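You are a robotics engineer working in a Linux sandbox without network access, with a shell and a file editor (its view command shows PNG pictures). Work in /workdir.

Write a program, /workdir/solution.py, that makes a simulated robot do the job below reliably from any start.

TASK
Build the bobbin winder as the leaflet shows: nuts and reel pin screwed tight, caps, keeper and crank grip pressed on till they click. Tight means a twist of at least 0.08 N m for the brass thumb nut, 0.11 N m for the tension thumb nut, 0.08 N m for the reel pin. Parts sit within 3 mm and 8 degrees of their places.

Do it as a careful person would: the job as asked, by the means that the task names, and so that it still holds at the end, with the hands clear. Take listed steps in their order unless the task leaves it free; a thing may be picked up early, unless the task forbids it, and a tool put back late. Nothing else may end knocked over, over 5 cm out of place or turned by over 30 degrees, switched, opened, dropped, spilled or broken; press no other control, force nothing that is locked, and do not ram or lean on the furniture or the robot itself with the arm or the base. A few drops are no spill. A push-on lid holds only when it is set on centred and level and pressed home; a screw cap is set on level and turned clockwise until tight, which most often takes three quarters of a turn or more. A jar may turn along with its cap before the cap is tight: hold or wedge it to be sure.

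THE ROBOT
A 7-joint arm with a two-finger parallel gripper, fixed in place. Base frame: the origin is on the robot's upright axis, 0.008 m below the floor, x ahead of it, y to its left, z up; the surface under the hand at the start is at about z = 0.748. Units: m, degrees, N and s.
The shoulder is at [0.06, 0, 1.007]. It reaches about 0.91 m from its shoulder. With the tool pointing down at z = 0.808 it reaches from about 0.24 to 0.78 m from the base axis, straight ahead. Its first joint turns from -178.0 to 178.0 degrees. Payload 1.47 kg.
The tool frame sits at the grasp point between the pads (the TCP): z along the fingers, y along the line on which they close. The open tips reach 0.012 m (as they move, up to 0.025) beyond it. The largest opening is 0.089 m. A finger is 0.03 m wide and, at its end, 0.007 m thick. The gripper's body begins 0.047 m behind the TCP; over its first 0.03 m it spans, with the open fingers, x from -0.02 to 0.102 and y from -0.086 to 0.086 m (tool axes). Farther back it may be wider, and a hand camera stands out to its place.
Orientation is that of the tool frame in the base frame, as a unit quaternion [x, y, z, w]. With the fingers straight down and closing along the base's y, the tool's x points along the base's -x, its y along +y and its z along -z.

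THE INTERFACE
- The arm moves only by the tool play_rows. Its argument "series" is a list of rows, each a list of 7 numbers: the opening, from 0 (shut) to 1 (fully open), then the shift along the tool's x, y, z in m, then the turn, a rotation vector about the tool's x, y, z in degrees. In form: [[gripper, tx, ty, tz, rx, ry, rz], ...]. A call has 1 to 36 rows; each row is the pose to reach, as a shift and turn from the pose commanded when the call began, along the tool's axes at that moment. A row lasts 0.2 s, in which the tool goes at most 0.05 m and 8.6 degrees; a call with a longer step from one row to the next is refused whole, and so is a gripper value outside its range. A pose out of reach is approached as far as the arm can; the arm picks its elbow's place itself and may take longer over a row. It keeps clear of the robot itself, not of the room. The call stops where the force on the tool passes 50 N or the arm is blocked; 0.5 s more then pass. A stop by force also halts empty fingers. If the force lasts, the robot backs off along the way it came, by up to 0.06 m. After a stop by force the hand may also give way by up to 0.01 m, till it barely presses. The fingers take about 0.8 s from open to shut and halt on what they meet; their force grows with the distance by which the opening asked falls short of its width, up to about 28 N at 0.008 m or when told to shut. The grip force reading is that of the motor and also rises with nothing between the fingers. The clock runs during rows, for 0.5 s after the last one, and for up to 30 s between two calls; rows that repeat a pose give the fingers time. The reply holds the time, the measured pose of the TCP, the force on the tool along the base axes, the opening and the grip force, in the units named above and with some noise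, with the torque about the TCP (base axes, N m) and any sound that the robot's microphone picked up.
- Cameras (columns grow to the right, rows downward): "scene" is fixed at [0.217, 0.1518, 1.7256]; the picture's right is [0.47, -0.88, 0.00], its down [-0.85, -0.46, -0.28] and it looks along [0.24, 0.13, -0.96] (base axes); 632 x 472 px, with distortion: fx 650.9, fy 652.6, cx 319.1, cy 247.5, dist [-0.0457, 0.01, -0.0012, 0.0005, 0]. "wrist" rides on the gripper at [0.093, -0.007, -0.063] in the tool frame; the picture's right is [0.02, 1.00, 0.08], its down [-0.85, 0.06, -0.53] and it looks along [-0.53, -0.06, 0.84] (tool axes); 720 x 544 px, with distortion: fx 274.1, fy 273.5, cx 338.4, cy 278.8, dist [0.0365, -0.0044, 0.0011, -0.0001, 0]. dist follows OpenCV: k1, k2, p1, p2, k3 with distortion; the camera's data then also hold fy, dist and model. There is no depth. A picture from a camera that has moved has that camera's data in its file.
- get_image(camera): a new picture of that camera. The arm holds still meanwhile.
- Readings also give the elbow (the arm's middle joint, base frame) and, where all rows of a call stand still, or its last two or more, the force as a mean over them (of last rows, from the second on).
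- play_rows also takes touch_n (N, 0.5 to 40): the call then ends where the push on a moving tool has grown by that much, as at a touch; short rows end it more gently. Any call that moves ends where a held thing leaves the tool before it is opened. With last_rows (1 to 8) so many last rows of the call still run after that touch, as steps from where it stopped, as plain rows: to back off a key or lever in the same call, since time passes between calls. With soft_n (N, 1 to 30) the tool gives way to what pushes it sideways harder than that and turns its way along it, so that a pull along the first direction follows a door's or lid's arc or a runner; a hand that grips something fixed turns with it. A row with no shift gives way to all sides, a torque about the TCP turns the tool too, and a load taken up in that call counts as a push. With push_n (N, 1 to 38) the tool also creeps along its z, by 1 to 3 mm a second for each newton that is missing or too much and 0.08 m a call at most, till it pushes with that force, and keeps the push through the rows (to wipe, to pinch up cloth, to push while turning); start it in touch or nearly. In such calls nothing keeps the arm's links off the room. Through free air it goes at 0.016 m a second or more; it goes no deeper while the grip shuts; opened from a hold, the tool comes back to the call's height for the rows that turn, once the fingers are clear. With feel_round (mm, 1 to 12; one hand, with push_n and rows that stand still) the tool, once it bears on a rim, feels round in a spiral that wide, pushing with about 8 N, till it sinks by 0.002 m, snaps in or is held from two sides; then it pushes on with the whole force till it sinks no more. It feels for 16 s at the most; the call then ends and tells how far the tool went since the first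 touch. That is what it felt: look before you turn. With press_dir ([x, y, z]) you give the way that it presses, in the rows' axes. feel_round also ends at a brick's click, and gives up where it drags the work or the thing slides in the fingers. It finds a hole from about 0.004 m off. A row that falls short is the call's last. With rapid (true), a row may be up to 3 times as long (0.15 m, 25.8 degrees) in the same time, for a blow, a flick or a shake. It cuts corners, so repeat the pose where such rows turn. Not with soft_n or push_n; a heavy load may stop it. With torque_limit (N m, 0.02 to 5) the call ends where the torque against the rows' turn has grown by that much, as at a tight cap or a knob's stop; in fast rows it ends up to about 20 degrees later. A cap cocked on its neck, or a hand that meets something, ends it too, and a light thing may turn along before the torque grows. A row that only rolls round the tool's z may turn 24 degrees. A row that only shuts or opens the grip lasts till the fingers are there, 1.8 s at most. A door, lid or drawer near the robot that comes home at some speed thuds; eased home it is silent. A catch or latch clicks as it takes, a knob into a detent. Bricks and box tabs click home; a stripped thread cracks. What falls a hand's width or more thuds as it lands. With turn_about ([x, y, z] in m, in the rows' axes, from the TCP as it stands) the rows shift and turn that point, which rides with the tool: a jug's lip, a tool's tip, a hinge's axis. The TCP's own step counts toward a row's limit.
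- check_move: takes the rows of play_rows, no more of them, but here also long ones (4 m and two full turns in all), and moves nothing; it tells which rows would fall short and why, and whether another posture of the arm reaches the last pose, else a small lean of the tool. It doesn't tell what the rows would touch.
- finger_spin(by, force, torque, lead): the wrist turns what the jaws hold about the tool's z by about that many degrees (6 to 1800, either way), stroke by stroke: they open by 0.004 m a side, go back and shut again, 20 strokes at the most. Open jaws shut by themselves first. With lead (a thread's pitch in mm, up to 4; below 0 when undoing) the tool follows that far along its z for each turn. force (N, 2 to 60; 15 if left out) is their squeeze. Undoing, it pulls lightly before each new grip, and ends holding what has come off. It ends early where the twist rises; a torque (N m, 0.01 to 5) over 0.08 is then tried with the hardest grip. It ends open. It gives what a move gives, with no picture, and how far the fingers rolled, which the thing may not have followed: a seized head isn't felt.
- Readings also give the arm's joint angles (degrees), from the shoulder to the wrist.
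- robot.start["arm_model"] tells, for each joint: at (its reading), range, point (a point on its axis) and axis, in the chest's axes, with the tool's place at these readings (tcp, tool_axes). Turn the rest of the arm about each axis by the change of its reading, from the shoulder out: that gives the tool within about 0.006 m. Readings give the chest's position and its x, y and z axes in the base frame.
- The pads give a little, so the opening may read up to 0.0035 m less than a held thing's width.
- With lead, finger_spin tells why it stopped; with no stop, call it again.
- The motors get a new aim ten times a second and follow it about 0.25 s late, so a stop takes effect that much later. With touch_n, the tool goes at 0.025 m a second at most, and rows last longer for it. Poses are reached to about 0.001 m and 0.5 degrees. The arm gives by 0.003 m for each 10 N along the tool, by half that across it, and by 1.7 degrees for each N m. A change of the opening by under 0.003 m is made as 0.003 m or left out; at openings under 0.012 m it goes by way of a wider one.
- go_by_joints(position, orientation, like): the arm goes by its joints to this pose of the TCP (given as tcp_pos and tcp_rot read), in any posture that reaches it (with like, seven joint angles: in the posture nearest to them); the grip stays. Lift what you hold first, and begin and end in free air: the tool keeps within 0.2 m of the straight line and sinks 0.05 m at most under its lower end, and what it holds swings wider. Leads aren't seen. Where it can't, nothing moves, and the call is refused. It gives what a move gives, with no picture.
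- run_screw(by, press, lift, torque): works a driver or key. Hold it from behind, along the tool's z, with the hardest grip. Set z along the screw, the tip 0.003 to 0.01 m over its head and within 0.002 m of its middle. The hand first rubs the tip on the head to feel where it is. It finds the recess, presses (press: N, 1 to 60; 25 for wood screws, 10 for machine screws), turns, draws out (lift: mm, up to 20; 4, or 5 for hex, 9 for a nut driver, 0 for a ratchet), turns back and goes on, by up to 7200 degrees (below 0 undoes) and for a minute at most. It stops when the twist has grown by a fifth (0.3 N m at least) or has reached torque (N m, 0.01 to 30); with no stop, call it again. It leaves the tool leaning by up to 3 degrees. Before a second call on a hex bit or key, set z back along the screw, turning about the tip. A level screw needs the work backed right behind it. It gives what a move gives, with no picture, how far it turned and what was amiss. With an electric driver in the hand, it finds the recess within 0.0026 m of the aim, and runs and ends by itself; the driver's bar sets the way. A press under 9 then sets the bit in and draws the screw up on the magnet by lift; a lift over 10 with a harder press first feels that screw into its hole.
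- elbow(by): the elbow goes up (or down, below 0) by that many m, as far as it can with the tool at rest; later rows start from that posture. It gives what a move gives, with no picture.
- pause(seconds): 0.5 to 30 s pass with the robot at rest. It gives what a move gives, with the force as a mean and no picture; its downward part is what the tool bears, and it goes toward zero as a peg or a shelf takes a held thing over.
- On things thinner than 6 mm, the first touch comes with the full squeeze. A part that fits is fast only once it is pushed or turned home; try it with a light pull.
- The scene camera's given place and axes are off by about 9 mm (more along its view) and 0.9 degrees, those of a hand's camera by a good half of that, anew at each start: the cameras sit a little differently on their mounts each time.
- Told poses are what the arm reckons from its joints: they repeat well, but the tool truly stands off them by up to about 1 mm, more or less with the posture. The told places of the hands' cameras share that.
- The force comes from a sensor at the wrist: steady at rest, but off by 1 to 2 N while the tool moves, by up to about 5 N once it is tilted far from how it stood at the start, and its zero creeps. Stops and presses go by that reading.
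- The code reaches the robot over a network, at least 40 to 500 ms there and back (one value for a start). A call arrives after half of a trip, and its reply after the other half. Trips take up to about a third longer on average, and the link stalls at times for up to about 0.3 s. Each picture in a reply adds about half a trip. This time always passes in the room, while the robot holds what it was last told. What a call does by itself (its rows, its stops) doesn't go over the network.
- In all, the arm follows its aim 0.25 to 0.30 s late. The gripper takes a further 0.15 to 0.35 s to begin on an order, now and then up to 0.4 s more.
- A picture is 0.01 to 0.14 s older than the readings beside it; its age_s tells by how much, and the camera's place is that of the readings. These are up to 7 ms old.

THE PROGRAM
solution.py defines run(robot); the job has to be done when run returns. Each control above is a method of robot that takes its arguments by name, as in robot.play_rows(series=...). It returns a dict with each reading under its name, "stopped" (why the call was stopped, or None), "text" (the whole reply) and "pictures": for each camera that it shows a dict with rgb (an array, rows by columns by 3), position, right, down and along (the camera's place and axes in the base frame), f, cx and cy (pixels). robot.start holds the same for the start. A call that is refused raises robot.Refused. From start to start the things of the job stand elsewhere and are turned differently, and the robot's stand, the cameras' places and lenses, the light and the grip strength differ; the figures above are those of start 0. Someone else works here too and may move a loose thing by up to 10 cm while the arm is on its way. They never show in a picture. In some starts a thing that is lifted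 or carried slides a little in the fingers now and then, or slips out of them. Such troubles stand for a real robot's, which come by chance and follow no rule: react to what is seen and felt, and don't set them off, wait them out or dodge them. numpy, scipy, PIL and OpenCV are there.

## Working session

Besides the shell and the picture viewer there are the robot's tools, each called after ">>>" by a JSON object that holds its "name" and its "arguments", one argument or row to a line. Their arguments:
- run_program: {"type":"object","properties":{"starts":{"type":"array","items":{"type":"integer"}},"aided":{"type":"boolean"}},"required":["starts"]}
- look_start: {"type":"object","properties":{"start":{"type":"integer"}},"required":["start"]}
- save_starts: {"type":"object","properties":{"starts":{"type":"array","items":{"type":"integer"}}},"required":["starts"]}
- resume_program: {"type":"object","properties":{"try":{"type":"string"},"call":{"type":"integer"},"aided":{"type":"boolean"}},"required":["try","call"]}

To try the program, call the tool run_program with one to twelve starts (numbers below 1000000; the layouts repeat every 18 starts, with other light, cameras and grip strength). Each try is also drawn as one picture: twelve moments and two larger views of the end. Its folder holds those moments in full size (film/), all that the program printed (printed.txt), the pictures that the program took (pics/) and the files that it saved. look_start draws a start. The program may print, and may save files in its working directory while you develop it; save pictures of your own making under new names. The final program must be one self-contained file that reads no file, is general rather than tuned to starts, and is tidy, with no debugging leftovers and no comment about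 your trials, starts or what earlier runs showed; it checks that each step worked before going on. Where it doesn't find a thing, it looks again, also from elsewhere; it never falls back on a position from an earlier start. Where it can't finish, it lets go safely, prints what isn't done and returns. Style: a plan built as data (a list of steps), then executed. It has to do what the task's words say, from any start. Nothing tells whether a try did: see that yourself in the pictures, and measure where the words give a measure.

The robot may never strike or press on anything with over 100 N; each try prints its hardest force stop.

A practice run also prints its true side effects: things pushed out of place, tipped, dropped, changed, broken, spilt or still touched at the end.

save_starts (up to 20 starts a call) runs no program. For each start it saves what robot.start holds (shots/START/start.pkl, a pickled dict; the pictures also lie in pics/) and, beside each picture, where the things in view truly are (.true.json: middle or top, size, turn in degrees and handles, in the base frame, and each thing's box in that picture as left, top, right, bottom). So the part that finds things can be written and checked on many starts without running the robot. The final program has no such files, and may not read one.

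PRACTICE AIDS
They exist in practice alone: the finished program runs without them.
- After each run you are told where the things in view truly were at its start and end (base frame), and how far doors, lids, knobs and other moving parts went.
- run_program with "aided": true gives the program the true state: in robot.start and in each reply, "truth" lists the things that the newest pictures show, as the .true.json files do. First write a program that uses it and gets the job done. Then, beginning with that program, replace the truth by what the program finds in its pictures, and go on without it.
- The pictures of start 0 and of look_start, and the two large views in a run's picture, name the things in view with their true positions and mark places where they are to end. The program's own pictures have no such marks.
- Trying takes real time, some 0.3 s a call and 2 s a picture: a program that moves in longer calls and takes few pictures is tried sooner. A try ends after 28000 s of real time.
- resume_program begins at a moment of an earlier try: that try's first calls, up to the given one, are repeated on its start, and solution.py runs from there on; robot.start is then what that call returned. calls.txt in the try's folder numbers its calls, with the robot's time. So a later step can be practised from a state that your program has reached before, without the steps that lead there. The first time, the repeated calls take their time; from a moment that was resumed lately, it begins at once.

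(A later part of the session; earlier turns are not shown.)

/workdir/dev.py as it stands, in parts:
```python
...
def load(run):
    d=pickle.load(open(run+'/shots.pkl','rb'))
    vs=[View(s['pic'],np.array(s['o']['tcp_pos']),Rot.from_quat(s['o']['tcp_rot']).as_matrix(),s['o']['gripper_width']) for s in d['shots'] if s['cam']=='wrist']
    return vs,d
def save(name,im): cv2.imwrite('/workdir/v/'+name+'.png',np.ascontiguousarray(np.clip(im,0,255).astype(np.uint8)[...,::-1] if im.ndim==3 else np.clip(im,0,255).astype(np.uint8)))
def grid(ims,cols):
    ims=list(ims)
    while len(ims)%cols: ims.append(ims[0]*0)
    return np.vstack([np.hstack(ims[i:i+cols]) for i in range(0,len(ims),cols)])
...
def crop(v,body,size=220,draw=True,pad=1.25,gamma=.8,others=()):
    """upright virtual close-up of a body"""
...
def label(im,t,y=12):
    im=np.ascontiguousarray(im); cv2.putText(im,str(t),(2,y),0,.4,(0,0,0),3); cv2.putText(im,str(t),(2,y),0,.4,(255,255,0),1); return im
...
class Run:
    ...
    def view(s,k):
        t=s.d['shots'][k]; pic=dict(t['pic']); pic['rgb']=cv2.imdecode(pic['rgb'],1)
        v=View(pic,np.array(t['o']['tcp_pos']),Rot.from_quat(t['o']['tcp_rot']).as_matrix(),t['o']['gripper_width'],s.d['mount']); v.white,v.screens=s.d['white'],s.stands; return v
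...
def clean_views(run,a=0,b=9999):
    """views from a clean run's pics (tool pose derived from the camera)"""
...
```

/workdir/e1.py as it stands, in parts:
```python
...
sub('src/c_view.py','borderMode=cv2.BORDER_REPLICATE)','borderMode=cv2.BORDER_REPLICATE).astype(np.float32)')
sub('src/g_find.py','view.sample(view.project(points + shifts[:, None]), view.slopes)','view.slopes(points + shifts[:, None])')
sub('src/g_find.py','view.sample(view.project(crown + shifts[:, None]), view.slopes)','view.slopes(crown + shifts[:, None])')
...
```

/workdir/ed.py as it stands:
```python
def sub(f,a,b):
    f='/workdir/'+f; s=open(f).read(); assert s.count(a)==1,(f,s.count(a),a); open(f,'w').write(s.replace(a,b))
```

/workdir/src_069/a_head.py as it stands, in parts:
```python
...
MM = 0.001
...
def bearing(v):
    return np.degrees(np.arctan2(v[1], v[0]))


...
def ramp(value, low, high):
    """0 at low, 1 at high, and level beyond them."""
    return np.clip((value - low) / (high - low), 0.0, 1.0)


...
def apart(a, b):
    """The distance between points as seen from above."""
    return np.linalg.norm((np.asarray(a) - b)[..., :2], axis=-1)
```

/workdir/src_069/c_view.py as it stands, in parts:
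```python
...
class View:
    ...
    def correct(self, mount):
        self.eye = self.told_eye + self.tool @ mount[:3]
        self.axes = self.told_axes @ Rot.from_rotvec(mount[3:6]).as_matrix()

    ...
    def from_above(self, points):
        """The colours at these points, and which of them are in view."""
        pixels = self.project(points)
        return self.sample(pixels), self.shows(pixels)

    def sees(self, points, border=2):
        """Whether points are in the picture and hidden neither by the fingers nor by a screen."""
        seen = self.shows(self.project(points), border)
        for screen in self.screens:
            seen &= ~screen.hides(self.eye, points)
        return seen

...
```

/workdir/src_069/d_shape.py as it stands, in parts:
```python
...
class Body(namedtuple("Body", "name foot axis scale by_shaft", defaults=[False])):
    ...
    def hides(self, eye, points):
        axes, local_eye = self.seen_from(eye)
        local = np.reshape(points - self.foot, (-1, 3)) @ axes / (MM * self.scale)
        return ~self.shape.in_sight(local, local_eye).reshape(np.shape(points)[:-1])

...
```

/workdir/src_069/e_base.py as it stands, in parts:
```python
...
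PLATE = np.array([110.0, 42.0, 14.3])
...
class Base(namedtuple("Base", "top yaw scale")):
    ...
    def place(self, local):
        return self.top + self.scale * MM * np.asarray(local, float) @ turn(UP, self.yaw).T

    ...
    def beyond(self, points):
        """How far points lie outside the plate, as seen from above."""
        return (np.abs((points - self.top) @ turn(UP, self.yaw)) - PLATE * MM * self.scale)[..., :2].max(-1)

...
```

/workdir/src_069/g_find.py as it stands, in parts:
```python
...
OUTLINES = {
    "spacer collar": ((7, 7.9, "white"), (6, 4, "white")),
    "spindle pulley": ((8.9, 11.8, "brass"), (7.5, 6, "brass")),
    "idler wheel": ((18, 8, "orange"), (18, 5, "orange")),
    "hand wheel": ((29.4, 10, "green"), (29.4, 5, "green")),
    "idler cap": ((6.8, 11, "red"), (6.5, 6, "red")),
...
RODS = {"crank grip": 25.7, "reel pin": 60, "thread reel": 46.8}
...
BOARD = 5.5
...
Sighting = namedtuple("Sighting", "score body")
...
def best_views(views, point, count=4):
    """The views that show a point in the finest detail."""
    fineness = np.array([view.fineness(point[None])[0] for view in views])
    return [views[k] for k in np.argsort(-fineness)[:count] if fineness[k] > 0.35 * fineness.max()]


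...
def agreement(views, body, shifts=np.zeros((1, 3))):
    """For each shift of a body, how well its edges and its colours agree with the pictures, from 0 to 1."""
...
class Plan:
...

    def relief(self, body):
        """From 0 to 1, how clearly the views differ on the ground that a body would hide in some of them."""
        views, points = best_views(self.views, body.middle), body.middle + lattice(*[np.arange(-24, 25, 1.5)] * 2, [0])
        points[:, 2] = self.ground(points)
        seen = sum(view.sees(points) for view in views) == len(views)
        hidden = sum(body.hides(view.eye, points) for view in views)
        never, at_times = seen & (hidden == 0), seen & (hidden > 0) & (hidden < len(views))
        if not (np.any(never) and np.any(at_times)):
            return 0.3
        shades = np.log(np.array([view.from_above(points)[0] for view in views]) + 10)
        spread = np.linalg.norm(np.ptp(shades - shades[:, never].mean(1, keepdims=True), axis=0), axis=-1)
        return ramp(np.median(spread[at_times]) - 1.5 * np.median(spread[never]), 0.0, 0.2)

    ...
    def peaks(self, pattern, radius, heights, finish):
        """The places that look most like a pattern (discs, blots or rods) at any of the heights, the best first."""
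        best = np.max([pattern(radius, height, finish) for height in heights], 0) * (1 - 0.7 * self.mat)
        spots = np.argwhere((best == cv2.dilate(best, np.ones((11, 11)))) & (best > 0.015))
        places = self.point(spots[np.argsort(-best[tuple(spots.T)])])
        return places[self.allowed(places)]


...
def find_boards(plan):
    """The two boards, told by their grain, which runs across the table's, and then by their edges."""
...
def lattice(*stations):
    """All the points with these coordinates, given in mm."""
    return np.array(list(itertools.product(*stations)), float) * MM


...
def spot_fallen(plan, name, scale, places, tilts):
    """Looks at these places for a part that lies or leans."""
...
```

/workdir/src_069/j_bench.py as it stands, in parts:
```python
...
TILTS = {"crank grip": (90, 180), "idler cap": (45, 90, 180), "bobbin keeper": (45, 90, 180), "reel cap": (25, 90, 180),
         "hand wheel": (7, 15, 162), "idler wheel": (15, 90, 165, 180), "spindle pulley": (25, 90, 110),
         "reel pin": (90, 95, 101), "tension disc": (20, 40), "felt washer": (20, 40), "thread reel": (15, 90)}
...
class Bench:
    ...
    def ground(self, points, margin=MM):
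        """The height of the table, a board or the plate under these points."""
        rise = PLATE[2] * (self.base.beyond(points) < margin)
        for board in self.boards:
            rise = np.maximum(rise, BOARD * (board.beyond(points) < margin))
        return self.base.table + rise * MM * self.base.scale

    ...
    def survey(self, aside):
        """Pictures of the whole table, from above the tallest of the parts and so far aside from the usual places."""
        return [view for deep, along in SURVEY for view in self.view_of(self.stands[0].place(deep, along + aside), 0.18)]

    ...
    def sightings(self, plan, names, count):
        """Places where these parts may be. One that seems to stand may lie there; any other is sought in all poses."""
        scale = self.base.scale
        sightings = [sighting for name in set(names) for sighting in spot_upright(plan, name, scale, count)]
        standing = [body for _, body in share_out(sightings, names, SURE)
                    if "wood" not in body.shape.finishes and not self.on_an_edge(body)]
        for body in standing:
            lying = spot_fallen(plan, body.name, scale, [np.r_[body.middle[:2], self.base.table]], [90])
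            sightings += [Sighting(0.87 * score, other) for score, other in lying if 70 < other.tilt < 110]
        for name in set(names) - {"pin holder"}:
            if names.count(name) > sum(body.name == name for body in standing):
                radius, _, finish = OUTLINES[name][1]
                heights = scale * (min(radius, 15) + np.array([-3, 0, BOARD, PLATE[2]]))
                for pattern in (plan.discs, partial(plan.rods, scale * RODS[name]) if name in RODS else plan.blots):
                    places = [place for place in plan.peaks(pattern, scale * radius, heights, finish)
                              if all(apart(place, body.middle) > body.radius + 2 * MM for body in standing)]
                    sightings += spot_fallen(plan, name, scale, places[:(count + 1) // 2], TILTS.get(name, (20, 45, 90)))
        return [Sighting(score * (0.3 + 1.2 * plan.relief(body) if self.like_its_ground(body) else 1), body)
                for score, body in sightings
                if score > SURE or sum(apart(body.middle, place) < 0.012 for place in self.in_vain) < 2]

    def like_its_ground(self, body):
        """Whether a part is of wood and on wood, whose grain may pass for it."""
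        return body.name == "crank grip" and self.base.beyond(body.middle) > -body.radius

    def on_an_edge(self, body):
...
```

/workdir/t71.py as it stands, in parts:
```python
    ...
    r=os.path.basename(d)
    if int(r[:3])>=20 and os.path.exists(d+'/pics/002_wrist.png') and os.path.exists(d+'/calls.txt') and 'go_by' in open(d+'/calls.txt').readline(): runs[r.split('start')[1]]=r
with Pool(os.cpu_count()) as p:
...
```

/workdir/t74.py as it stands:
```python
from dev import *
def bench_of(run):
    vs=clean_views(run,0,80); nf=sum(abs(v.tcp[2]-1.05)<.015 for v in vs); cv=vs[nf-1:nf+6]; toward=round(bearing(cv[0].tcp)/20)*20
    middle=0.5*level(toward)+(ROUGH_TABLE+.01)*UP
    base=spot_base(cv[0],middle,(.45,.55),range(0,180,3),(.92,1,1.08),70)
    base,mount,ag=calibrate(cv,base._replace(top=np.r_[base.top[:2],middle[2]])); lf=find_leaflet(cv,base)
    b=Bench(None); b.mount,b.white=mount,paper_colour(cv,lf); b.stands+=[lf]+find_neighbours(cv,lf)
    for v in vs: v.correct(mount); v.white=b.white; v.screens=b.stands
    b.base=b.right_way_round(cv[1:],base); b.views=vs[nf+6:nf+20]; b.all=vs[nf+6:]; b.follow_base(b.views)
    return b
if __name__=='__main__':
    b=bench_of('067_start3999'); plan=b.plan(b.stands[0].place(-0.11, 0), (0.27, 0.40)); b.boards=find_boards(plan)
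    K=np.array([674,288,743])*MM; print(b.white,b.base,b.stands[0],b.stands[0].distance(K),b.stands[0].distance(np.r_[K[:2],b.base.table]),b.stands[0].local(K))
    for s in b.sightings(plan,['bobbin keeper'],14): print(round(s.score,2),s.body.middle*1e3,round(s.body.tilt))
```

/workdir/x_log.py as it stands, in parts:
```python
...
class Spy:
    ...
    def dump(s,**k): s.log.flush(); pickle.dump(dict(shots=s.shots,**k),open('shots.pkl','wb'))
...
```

View /workdir/v/a.png

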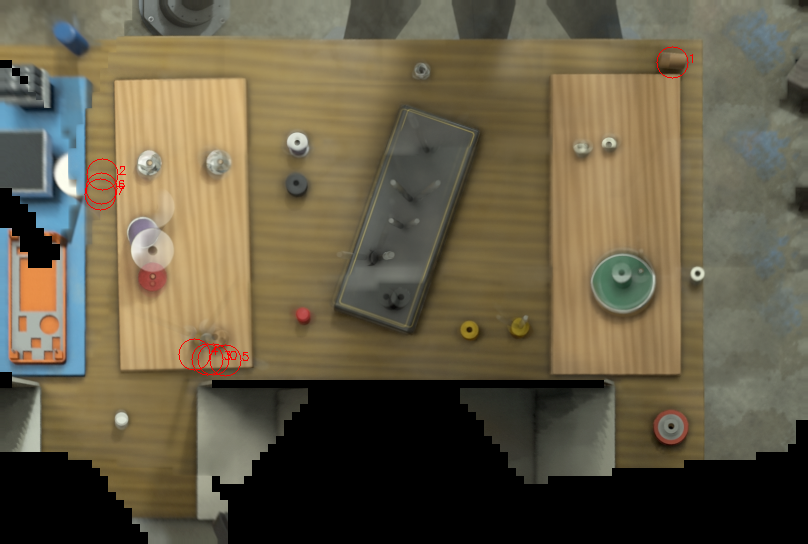

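```bash
cd /workdir && cat > t77.py <<'E'
from t74 import *
run='069_start3111'; b=bench_of(run); G=np.array([291,184,740])*MM; sc=b.base.scale
plan=b.plan(b.stands[0].place(-0.11, 0), (0.27, 0.40)); b.boards=find_boards(plan); print([np.round(x.beyond(G)*1e3,1) for x in b.boards])
allv=clean_views(run,0,640)
for v in allv: v.correct(b.mount); v.white=b.white; v.screens=b.stands
name='crank grip'; radius,_,finish=OUTLINES[name][1]; heights=sc*(min(radius,15)+np.array([-3,0,BOARD,PLATE[2]])); ims=[]
for last in (70,450,561,634):
    b.views=[v for v in allv if v.n<=last][-18 if last==70 else -16:]; pl=b.plan(G,(.05,.05))
    for nm,pattern in (('discs',pl.discs),('rods',partial(pl.rods,sc*RODS[name]))):
        P=pl.peaks(pattern,sc*radius,heights,finish); print(last,nm,np.round((P[:4]-G)[:,:2]*1e3).tolist(),end=' ')
    S=sorted([s for s in b.sightings(pl,[name],3) if apart(s.body.middle,G)<.015],key=lambda s:-s.score)[:3]
    print(); print('   ',[(round(float(s.score),2),np.round((s.body.middle-G)*1e3).tolist(),round(s.body.tilt),round(bearing(s.body.axis))) for s in S])
    S=max(spot_fallen(pl,name,sc,[np.r_[G[:2],b.base.table]],TILTS[name]),key=lambda s:s.score); bv=best_views(b.views,G)
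    print('   truth start',round(S.score,2),np.round((S.body.middle-G)*1e3),round(bearing(S.body.axis)),'relief',pl.relief(S.body),[(v.n,round(float(agreement([v],S.body)[0]),2)) for v in bv])
    ims+=[label(crop(v,S.body,150),v.n) for v in bv[:2]]
save('a',grid(ims,8))
E
python3 t77.py
```

```text
[np.float64(13.1), np.float64(426.5)]
70 discs [[-1.0, 2.0], [4.0, 14.0], [19.0, -54.0], [20.0, 1.0]] 70 rods [[1.0, -1.0], [26.0, 1.0], [25.0, -33.0], [24.0, -54.0]] 
    [(0.11, [0.0, -0.0, 0.0], 88, -94), (0.11, [0.0, -0.0, 0.0], 88, -94), (0.08, [1.0, 1.0, 1.0], 91, 86)]
   truth start 0.37 [ 0. -0.  0.] -94 relief 0.0 [(68, 0.55), (70, 0.35), (60, 0.48), (57, 0.14)]
450 discs [[-1.0, -3.0], [1.0, 8.0], [21.0, 0.0], [18.0, 11.0]] 450 rods [[0.0, -1.0], [26.0, 1.0], [25.0, -33.0], [25.0, -13.0]] 
    [(0.12, [0.0, -0.0, 0.0], 88, -95), (0.11, [0.0, -0.0, 0.0], 88, -95), (0.11, [0.0, -0.0, 0.0], 88, -95)]
   truth start 0.38 [ 0. -0.  0.] -95 relief 0.029091835 [(447, 0.56), (450, 0.47), (445, 0.41), (443, 0.14)]
561 discs [[-0.0, 9.0], [4.0, 15.0], [20.0, 1.0], [0.0, -15.0]] 561 rods [[1.0, -1.0], [26.0, 1.0], [25.0, -33.0], [25.0, -54.0]] 
    [(0.11, [0.0, -0.0, 0.0], 89, -95), (0.11, [0.0, -0.0, 0.0], 89, -95), (0.08, [1.0, 1.0, 1.0], 89, 84)]
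   truth start 0.36 [ 0. -0.  0.] -95 relief 0.0 [(559, 0.32), (561, 0.52), (556, 0.48), (554, 0.17)]
634 discs [[-1.0, -3.0], [21.0, 0.0], [19.0, -54.0], [19.0, 10.0]] 634 rods [[0.0, -1.0], [26.0, 1.0], [25.0, -13.0], [25.0, -33.0]] 
    [(0.72, [0.0, -1.0, 0.0], 88, -95), (0.71, [0.0, -1.0, 0.0], 88, -95), (0.46, [1.0, 0.0, 1.0], 91, 85)]
   truth start 0.48 [ 0. -1.  0.] -95 relief 1.0 [(634, 0.45), (631, 0.52), (629, 0.42), (616, 0.53)]
```

View /workdir/v/a.png

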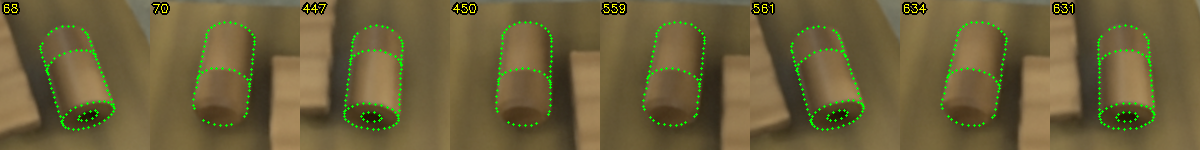

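```bash
cd /workdir && cat > t78.py <<'E'
from t74 import *
run='069_start3111'; b=bench_of(run); G=np.array([291,184,740])*MM; sc=b.base.scale
plan=b.plan(b.stands[0].place(-0.11, 0), (0.27, 0.40)); b.boards=find_boards(plan)
b.views=[v for v in b.all if v.n<=70]; pl=b.plan(G,(.05,.05))
body=max(spot_fallen(pl,'crank grip',sc,[np.r_[G[:2],b.base.table]],(90,)),key=lambda s:s.score).body
views, points = best_views(b.views, body.middle), body.middle + lattice(*[np.arange(-24, 25, 1.5)] * 2, [0]); points[:,2]=b.ground(points); ims=[]
for n in (4,3,2):
    V=views[:n]; seen = sum(view.sees(points) for view in V) == len(V); hidden = sum(body.hides(view.eye, points) for view in V)
    never, at_times = seen & (hidden == 0), seen & (hidden > 0) & (hidden < len(V))
    shades = np.log(np.array([view.from_above(points)[0] for view in V]) + 10)
    spread = np.linalg.norm(np.ptp(shades - shades[:, never].mean(1, keepdims=True), axis=0), axis=-1)
    print(n,never.sum(),at_times.sum(),np.median(spread[at_times]),np.median(spread[never]))
up=lambda a:cv2.resize(a.reshape(33,33,3).astype(np.uint8),(165,165),interpolation=0)
save('a',np.hstack([label(up(v.from_above(points)[0]*v.sees(points)[:,None]),v.n) for v in views]+[cv2.resize(views[3].rgb,(218,165))]))
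E
python3 t78.py; grep -ln relief t*.py
```

```text
4 645 342 0.51408255 0.39253455
3 757 209 0.5328142 0.18781401
2 794 155 0.24106565 0.15443355
t30.py
t39.py
t46.py
t76.py
t77.py
```

View /workdir/v/a.png

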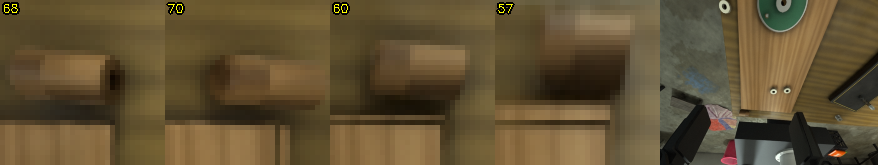

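```bash
cd /workdir && cat > t79.py <<'E'
from t74 import *
from multiprocessing import Pool
GR={0:(614,280),1:(415,441),2:(237,-244),3:(498,101),4:(239,323),5:(398,463),6:(404,597),7:(304,233),9:(221,379),10:(463,-5),12:(526,352),13:(661,177),14:(352,-112),15:(291,184),16:(618,264),17:(329,28)}
for i in (8,11): GR[i]=tuple(1e3*np.array(survey(i)[1]['truth']['crank grip'][0]['centre'][:2]))
def one(run):
    cv2.setNumThreads(1); out=[]
    try:
        b=bench_of(run); G=np.r_[np.array(GR[int(run.split('start')[1])%18])*MM,b.base.table]; sc=b.base.scale; name='crank grip'
        plan=b.plan(b.stands[0].place(-0.11, 0), (0.27, 0.40)); b.boards=find_boards(plan)
        P=plan.peaks(partial(plan.rods,sc*RODS[name]),sc*7,sc*(7+np.array([-3,0,BOARD])),'wood'); Q=[]
        for p in P:
            if len(Q)<5 and all(apart(p,q)>.025 for q in Q+[G]): Q.append(p)
        for stage,views in (('far',b.views),('close',b.all[:24])):
            plan.views=views
            for p in [G]+Q:
                if stage=='close' and best_views(views,p)==best_views(b.views,p): continue
                s=max(spot_fallen(plan,name,sc,[p],TILTS[name]+(0,)),key=lambda s:s.score); body=s.body
                V,points=best_views(views,body.middle),body.middle+lattice(*[np.arange(-24,25,1.5)]*2,[0]); points[:,2]=b.ground(points)
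                if V: out.append(dict(run=run,stage=stage,true=p is G,score=s.score,pos=body.middle,sees=np.array([v.sees(points) for v in V]),hid=np.array([body.hides(v.eye,points) for v in V]),
                    sh=np.log(np.array([v.from_above(points)[0] for v in V])+10),flat=b.ground(points,4*MM)==b.ground(points,-4*MM),same=np.abs(points[:,2]-b.ground(body.middle))<MM))
    except Exception as e: print(run,repr(e))
    return out
runs=[os.path.basename(d) for d in sorted(glob.glob('runs/06[01679]_start*')) if os.path.exists(d+'/pics/002_wrist.png')]
print(len(runs))
with Pool(2) as p: R=sum(p.map(one,runs,1),[])
pickle.dump(R,open('relief.pkl','wb')); print(len(R))
E
time OMP_NUM_THREADS=1 OPENBLAS_NUM_THREADS=1 timeout 570 python3 t79.py
```

```text
37
066_start3102 AttributeError("'NoneType' object has no attribute '_replace'")
325
real	6m8.530s
user	9m58.741s
sys	0m6.445s
```

```bash
cd /workdir && cat > t80.py <<'E'
import pickle,numpy as np,itertools
R=pickle.load(open('relief.pkl','rb')); ramp=lambda v,a,b:np.clip((v-a)/(b-a),0,1)
def rel(r,n=4,pct=50,k=1.5,mask=None,med=False):
    se,hi,sh=r['sees'][:n],r['hid'][:n],r['sh'][:n]; n=len(se); seen=se.all(0); h=hi.sum(0)
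    never,at=seen&(h==0),seen&(h>0)&(h<n)
    if mask: never=never&r[mask]
    if not(never.any() and at.any()): return .3
    sp=np.linalg.norm(np.ptp(sh-(np.median if med else np.mean)(sh[:,never],axis=1,keepdims=True),axis=0),axis=-1)
    return ramp(np.median(sp[at])-k*np.percentile(sp[never],pct),0,.2)
V={'now':lambda r:rel(r),'n3':lambda r:rel(r,3),'max34':lambda r:max(rel(r),rel(r,3)),'med':lambda r:rel(r,med=True),'flat':lambda r:rel(r,mask='flat'),'same':lambda r:rel(r,mask='same'),
 'p30':lambda r:rel(r,pct=30,k=2),'p30med':lambda r:rel(r,pct=30,k=2,med=True),'max34med':lambda r:max(rel(r,med=True),rel(r,3,med=True)),'n3med':lambda r:rel(r,3,med=True)}
for st in('far','close'):
  S=[r for r in R if r['stage']==st]; T=np.array([r['true'] for r in S]); print(st,T.sum(),(~T).sum())
  for k,f in V.items():
    s=np.array([r['score']*(.3+1.2*f(r)) for r in S]); print(f'{k:9}',np.sort(s[T])[:6].round(2),np.sort(s[~T])[-6:].round(2),(s[~T]>.2).sum())
for r in R:
    s=r['score']*(.3+1.2*V['max34'](r))
    if (s<.3 if r['true'] else s>.25): print(r['run'],r['stage'],r['true'],round(r['score'],2),round(s,2),round(rel(r),2),(r['pos']*1e3).round())
E
python3 t80.py
```

```text
far 36 180
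now       [0.09 0.13 0.36 0.39 0.4  0.43] [0.17 0.19 0.2  0.23 0.23 0.27] 4
n3        [0.09 0.1  0.17 0.18 0.29 0.36] [0.17 0.17 0.19 0.23 0.24 0.27] 3
max34     [0.09 0.13 0.36 0.39 0.4  0.43] [0.17 0.19 0.2  0.23 0.24 0.27] 4
med       [0.34 0.36 0.39 0.4  0.41 0.43] [0.19 0.19 0.23 0.24 0.25 0.27] 4
flat      [0.09 0.13 0.36 0.39 0.4  0.43] [0.17 0.19 0.2  0.23 0.23 0.27] 3
same      [0.09 0.13 0.3  0.36 0.39 0.4 ] [0.2  0.21 0.22 0.22 0.23 0.23] 5
p30       [0.09 0.1  0.36 0.39 0.4  0.4 ] [0.17 0.19 0.23 0.23 0.24 0.27] 4
p30med    [0.13 0.36 0.39 0.4  0.43 0.46] [0.19 0.21 0.23 0.24 0.25 0.27] 5
max34med  [0.34 0.36 0.39 0.4  0.43 0.46] [0.19 0.19 0.23 0.24 0.25 0.27] 4
n3med     [0.23 0.25 0.3  0.36 0.39 0.4 ] [0.18 0.19 0.21 0.23 0.24 0.25] 4
close 36 73
now       [0.01 0.11 0.17 0.41 0.51 0.51] [0.15 0.16 0.17 0.19 0.2  0.23] 2
n3        [0.01 0.12 0.51 0.51 0.51 0.54] [0.13 0.15 0.16 0.17 0.19 0.2 ] 1
max34     [0.01 0.17 0.51 0.51 0.52 0.54] [0.15 0.16 0.17 0.19 0.2  0.23] 2
med       [0.01 0.11 0.17 0.41 0.51 0.51] [0.16 0.17 0.18 0.19 0.2  0.23] 2
flat      [0.01 0.17 0.17 0.41 0.51 0.51] [0.16 0.17 0.17 0.19 0.2  0.23] 2
same      [0.01 0.11 0.17 0.41 0.51 0.51] [0.16 0.16 0.19 0.2  0.23 0.24] 3
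p30       [0.01 0.11 0.17 0.29 0.45 0.51] [0.15 0.16 0.17 0.19 0.2  0.23] 2
p30med    [0.01 0.11 0.17 0.39 0.47 0.48] [0.16 0.17 0.19 0.2  0.2  0.23] 3
max34med  [0.01 0.17 0.51 0.51 0.52 0.54] [0.16 0.17 0.18 0.19 0.2  0.23] 2
n3med     [0.01 0.15 0.49 0.51 0.51 0.54] [0.14 0.15 0.16 0.17 0.19 0.2 ] 1
060_start3072 far True 0.33 0.13 0.07 [526. 352. 752.]
061_start3080 far False 0.18 0.27 1.0 [ 472. -559.  747.]
061_start3081 close True 0.11 0.17 1.0 [498. 101. 743.]
061_start3082 far True 0.31 0.09 0.0 [240. 324. 748.]
069_start3121 close True 0.05 0.01 0.0 [308. 236. 754.]
```

```bash
cd /workdir && python3 - <<'E'
from ed import sub
sub('src/g_find.py','''    def relief(self, body):
        """From 0 to 1, how clearly the views differ on the ground that a body would hide in some of them."""
        views, points = best_views(self.views, body.middle), body''','''    def relief(self, body, count):
        """From 0 to 1, how clearly so many views differ on the ground that a body would hide in some of them."""
        views, points = best_views(self.views, body.middle, count), body''')
sub('src/g_find.py','shades[:, never].mean(1, keepdims=True)','np.median(shades[:, never], 1, keepdims=True)')
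sub('src/j_bench.py','''        return [Sighting(score * (0.3 + 1.2 * plan.relief(body) if self.like_its_ground(body) else 1), body)
                for score, body in sightings
''','''        return [Sighting(score * self.trust(plan, body), body) for score, body in sightings
''')
sub('src/j_bench.py','''    def like_its_ground(self, body):
        """Whether a part is of wood and on wood, whose grain may pass for it."""
        return body.name == "crank grip" and self.base.beyond(body.middle) > -body.radius
''','''    def trust(self, plan, body):
        """A sighting's weight. A part that is of wood and on wood, whose grain may pass for it, has to stand out in relief."""
        if body.name == "crank grip" and self.base.beyond(body.middle) > -body.radius:
            return 0.3 + 1.2 * max(plan.relief(body, count) for count in (3, 4))
        return 1.0
''')
E
grep -n "like_its_ground\|relief(" src/*.py; awk 'length>128' src/*.py; sed -i 's/pl.relief(S.body)/b.trust(pl,S.body)/' t77.py; python3 t77.py | grep -v discs | cut -c1-110; cat src/*.py > solution.py && python3 -m py_compile solution.py && cp solution.py sol_070.py && cp -r src src_070
```

```text
src/g_find.py:153:    def relief(self, body, count):
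src/j_bench.py:201:            return 0.3 + 1.2 * max(plan.relief(body, count) for count in (3, 4))
[np.float64(13.1), np.float64(426.5)]
    [(0.55, [0.0, -0.0, 0.0], 88, -94), (0.55, [0.0, -0.0, 0.0], 88, -94), (0.33, [1.0, 1.0, 0.0], 91, 86)]
   truth start 0.37 [ 0. -0.  0.] -94 relief 1.5 [(68, 0.55), (70, 0.35), (60, 0.48), (57, 0.14)]
    [(0.57, [0.0, -0.0, 0.0], 88, -95), (0.57, [0.0, -0.0, 0.0], 88, -95), (0.57, [0.0, -0.0, 0.0], 88, -95)]
   truth start 0.38 [ 0. -0.  0.] -95 relief 1.5 [(447, 0.56), (450, 0.47), (445, 0.41), (443, 0.14)]
    [(0.54, [0.0, -0.0, 0.0], 89, -95), (0.54, [0.0, -0.0, 0.0], 89, -95), (0.38, [1.0, 1.0, 1.0], 89, 84)]
   truth start 0.36 [ 0. -0.  0.] -95 relief 1.5 [(559, 0.32), (561, 0.52), (556, 0.48), (554, 0.17)]
    [(0.72, [0.0, -1.0, 0.0], 88, -95), (0.71, [0.0, -1.0, 0.0], 88, -95), (0.46, [1.0, 0.0, 1.0], 91, 85)]
   truth start 0.48 [ 0. -1.  0.] -95 relief 1.5 [(634, 0.45), (631, 0.52), (629, 0.42), (616, 0.53)]
```

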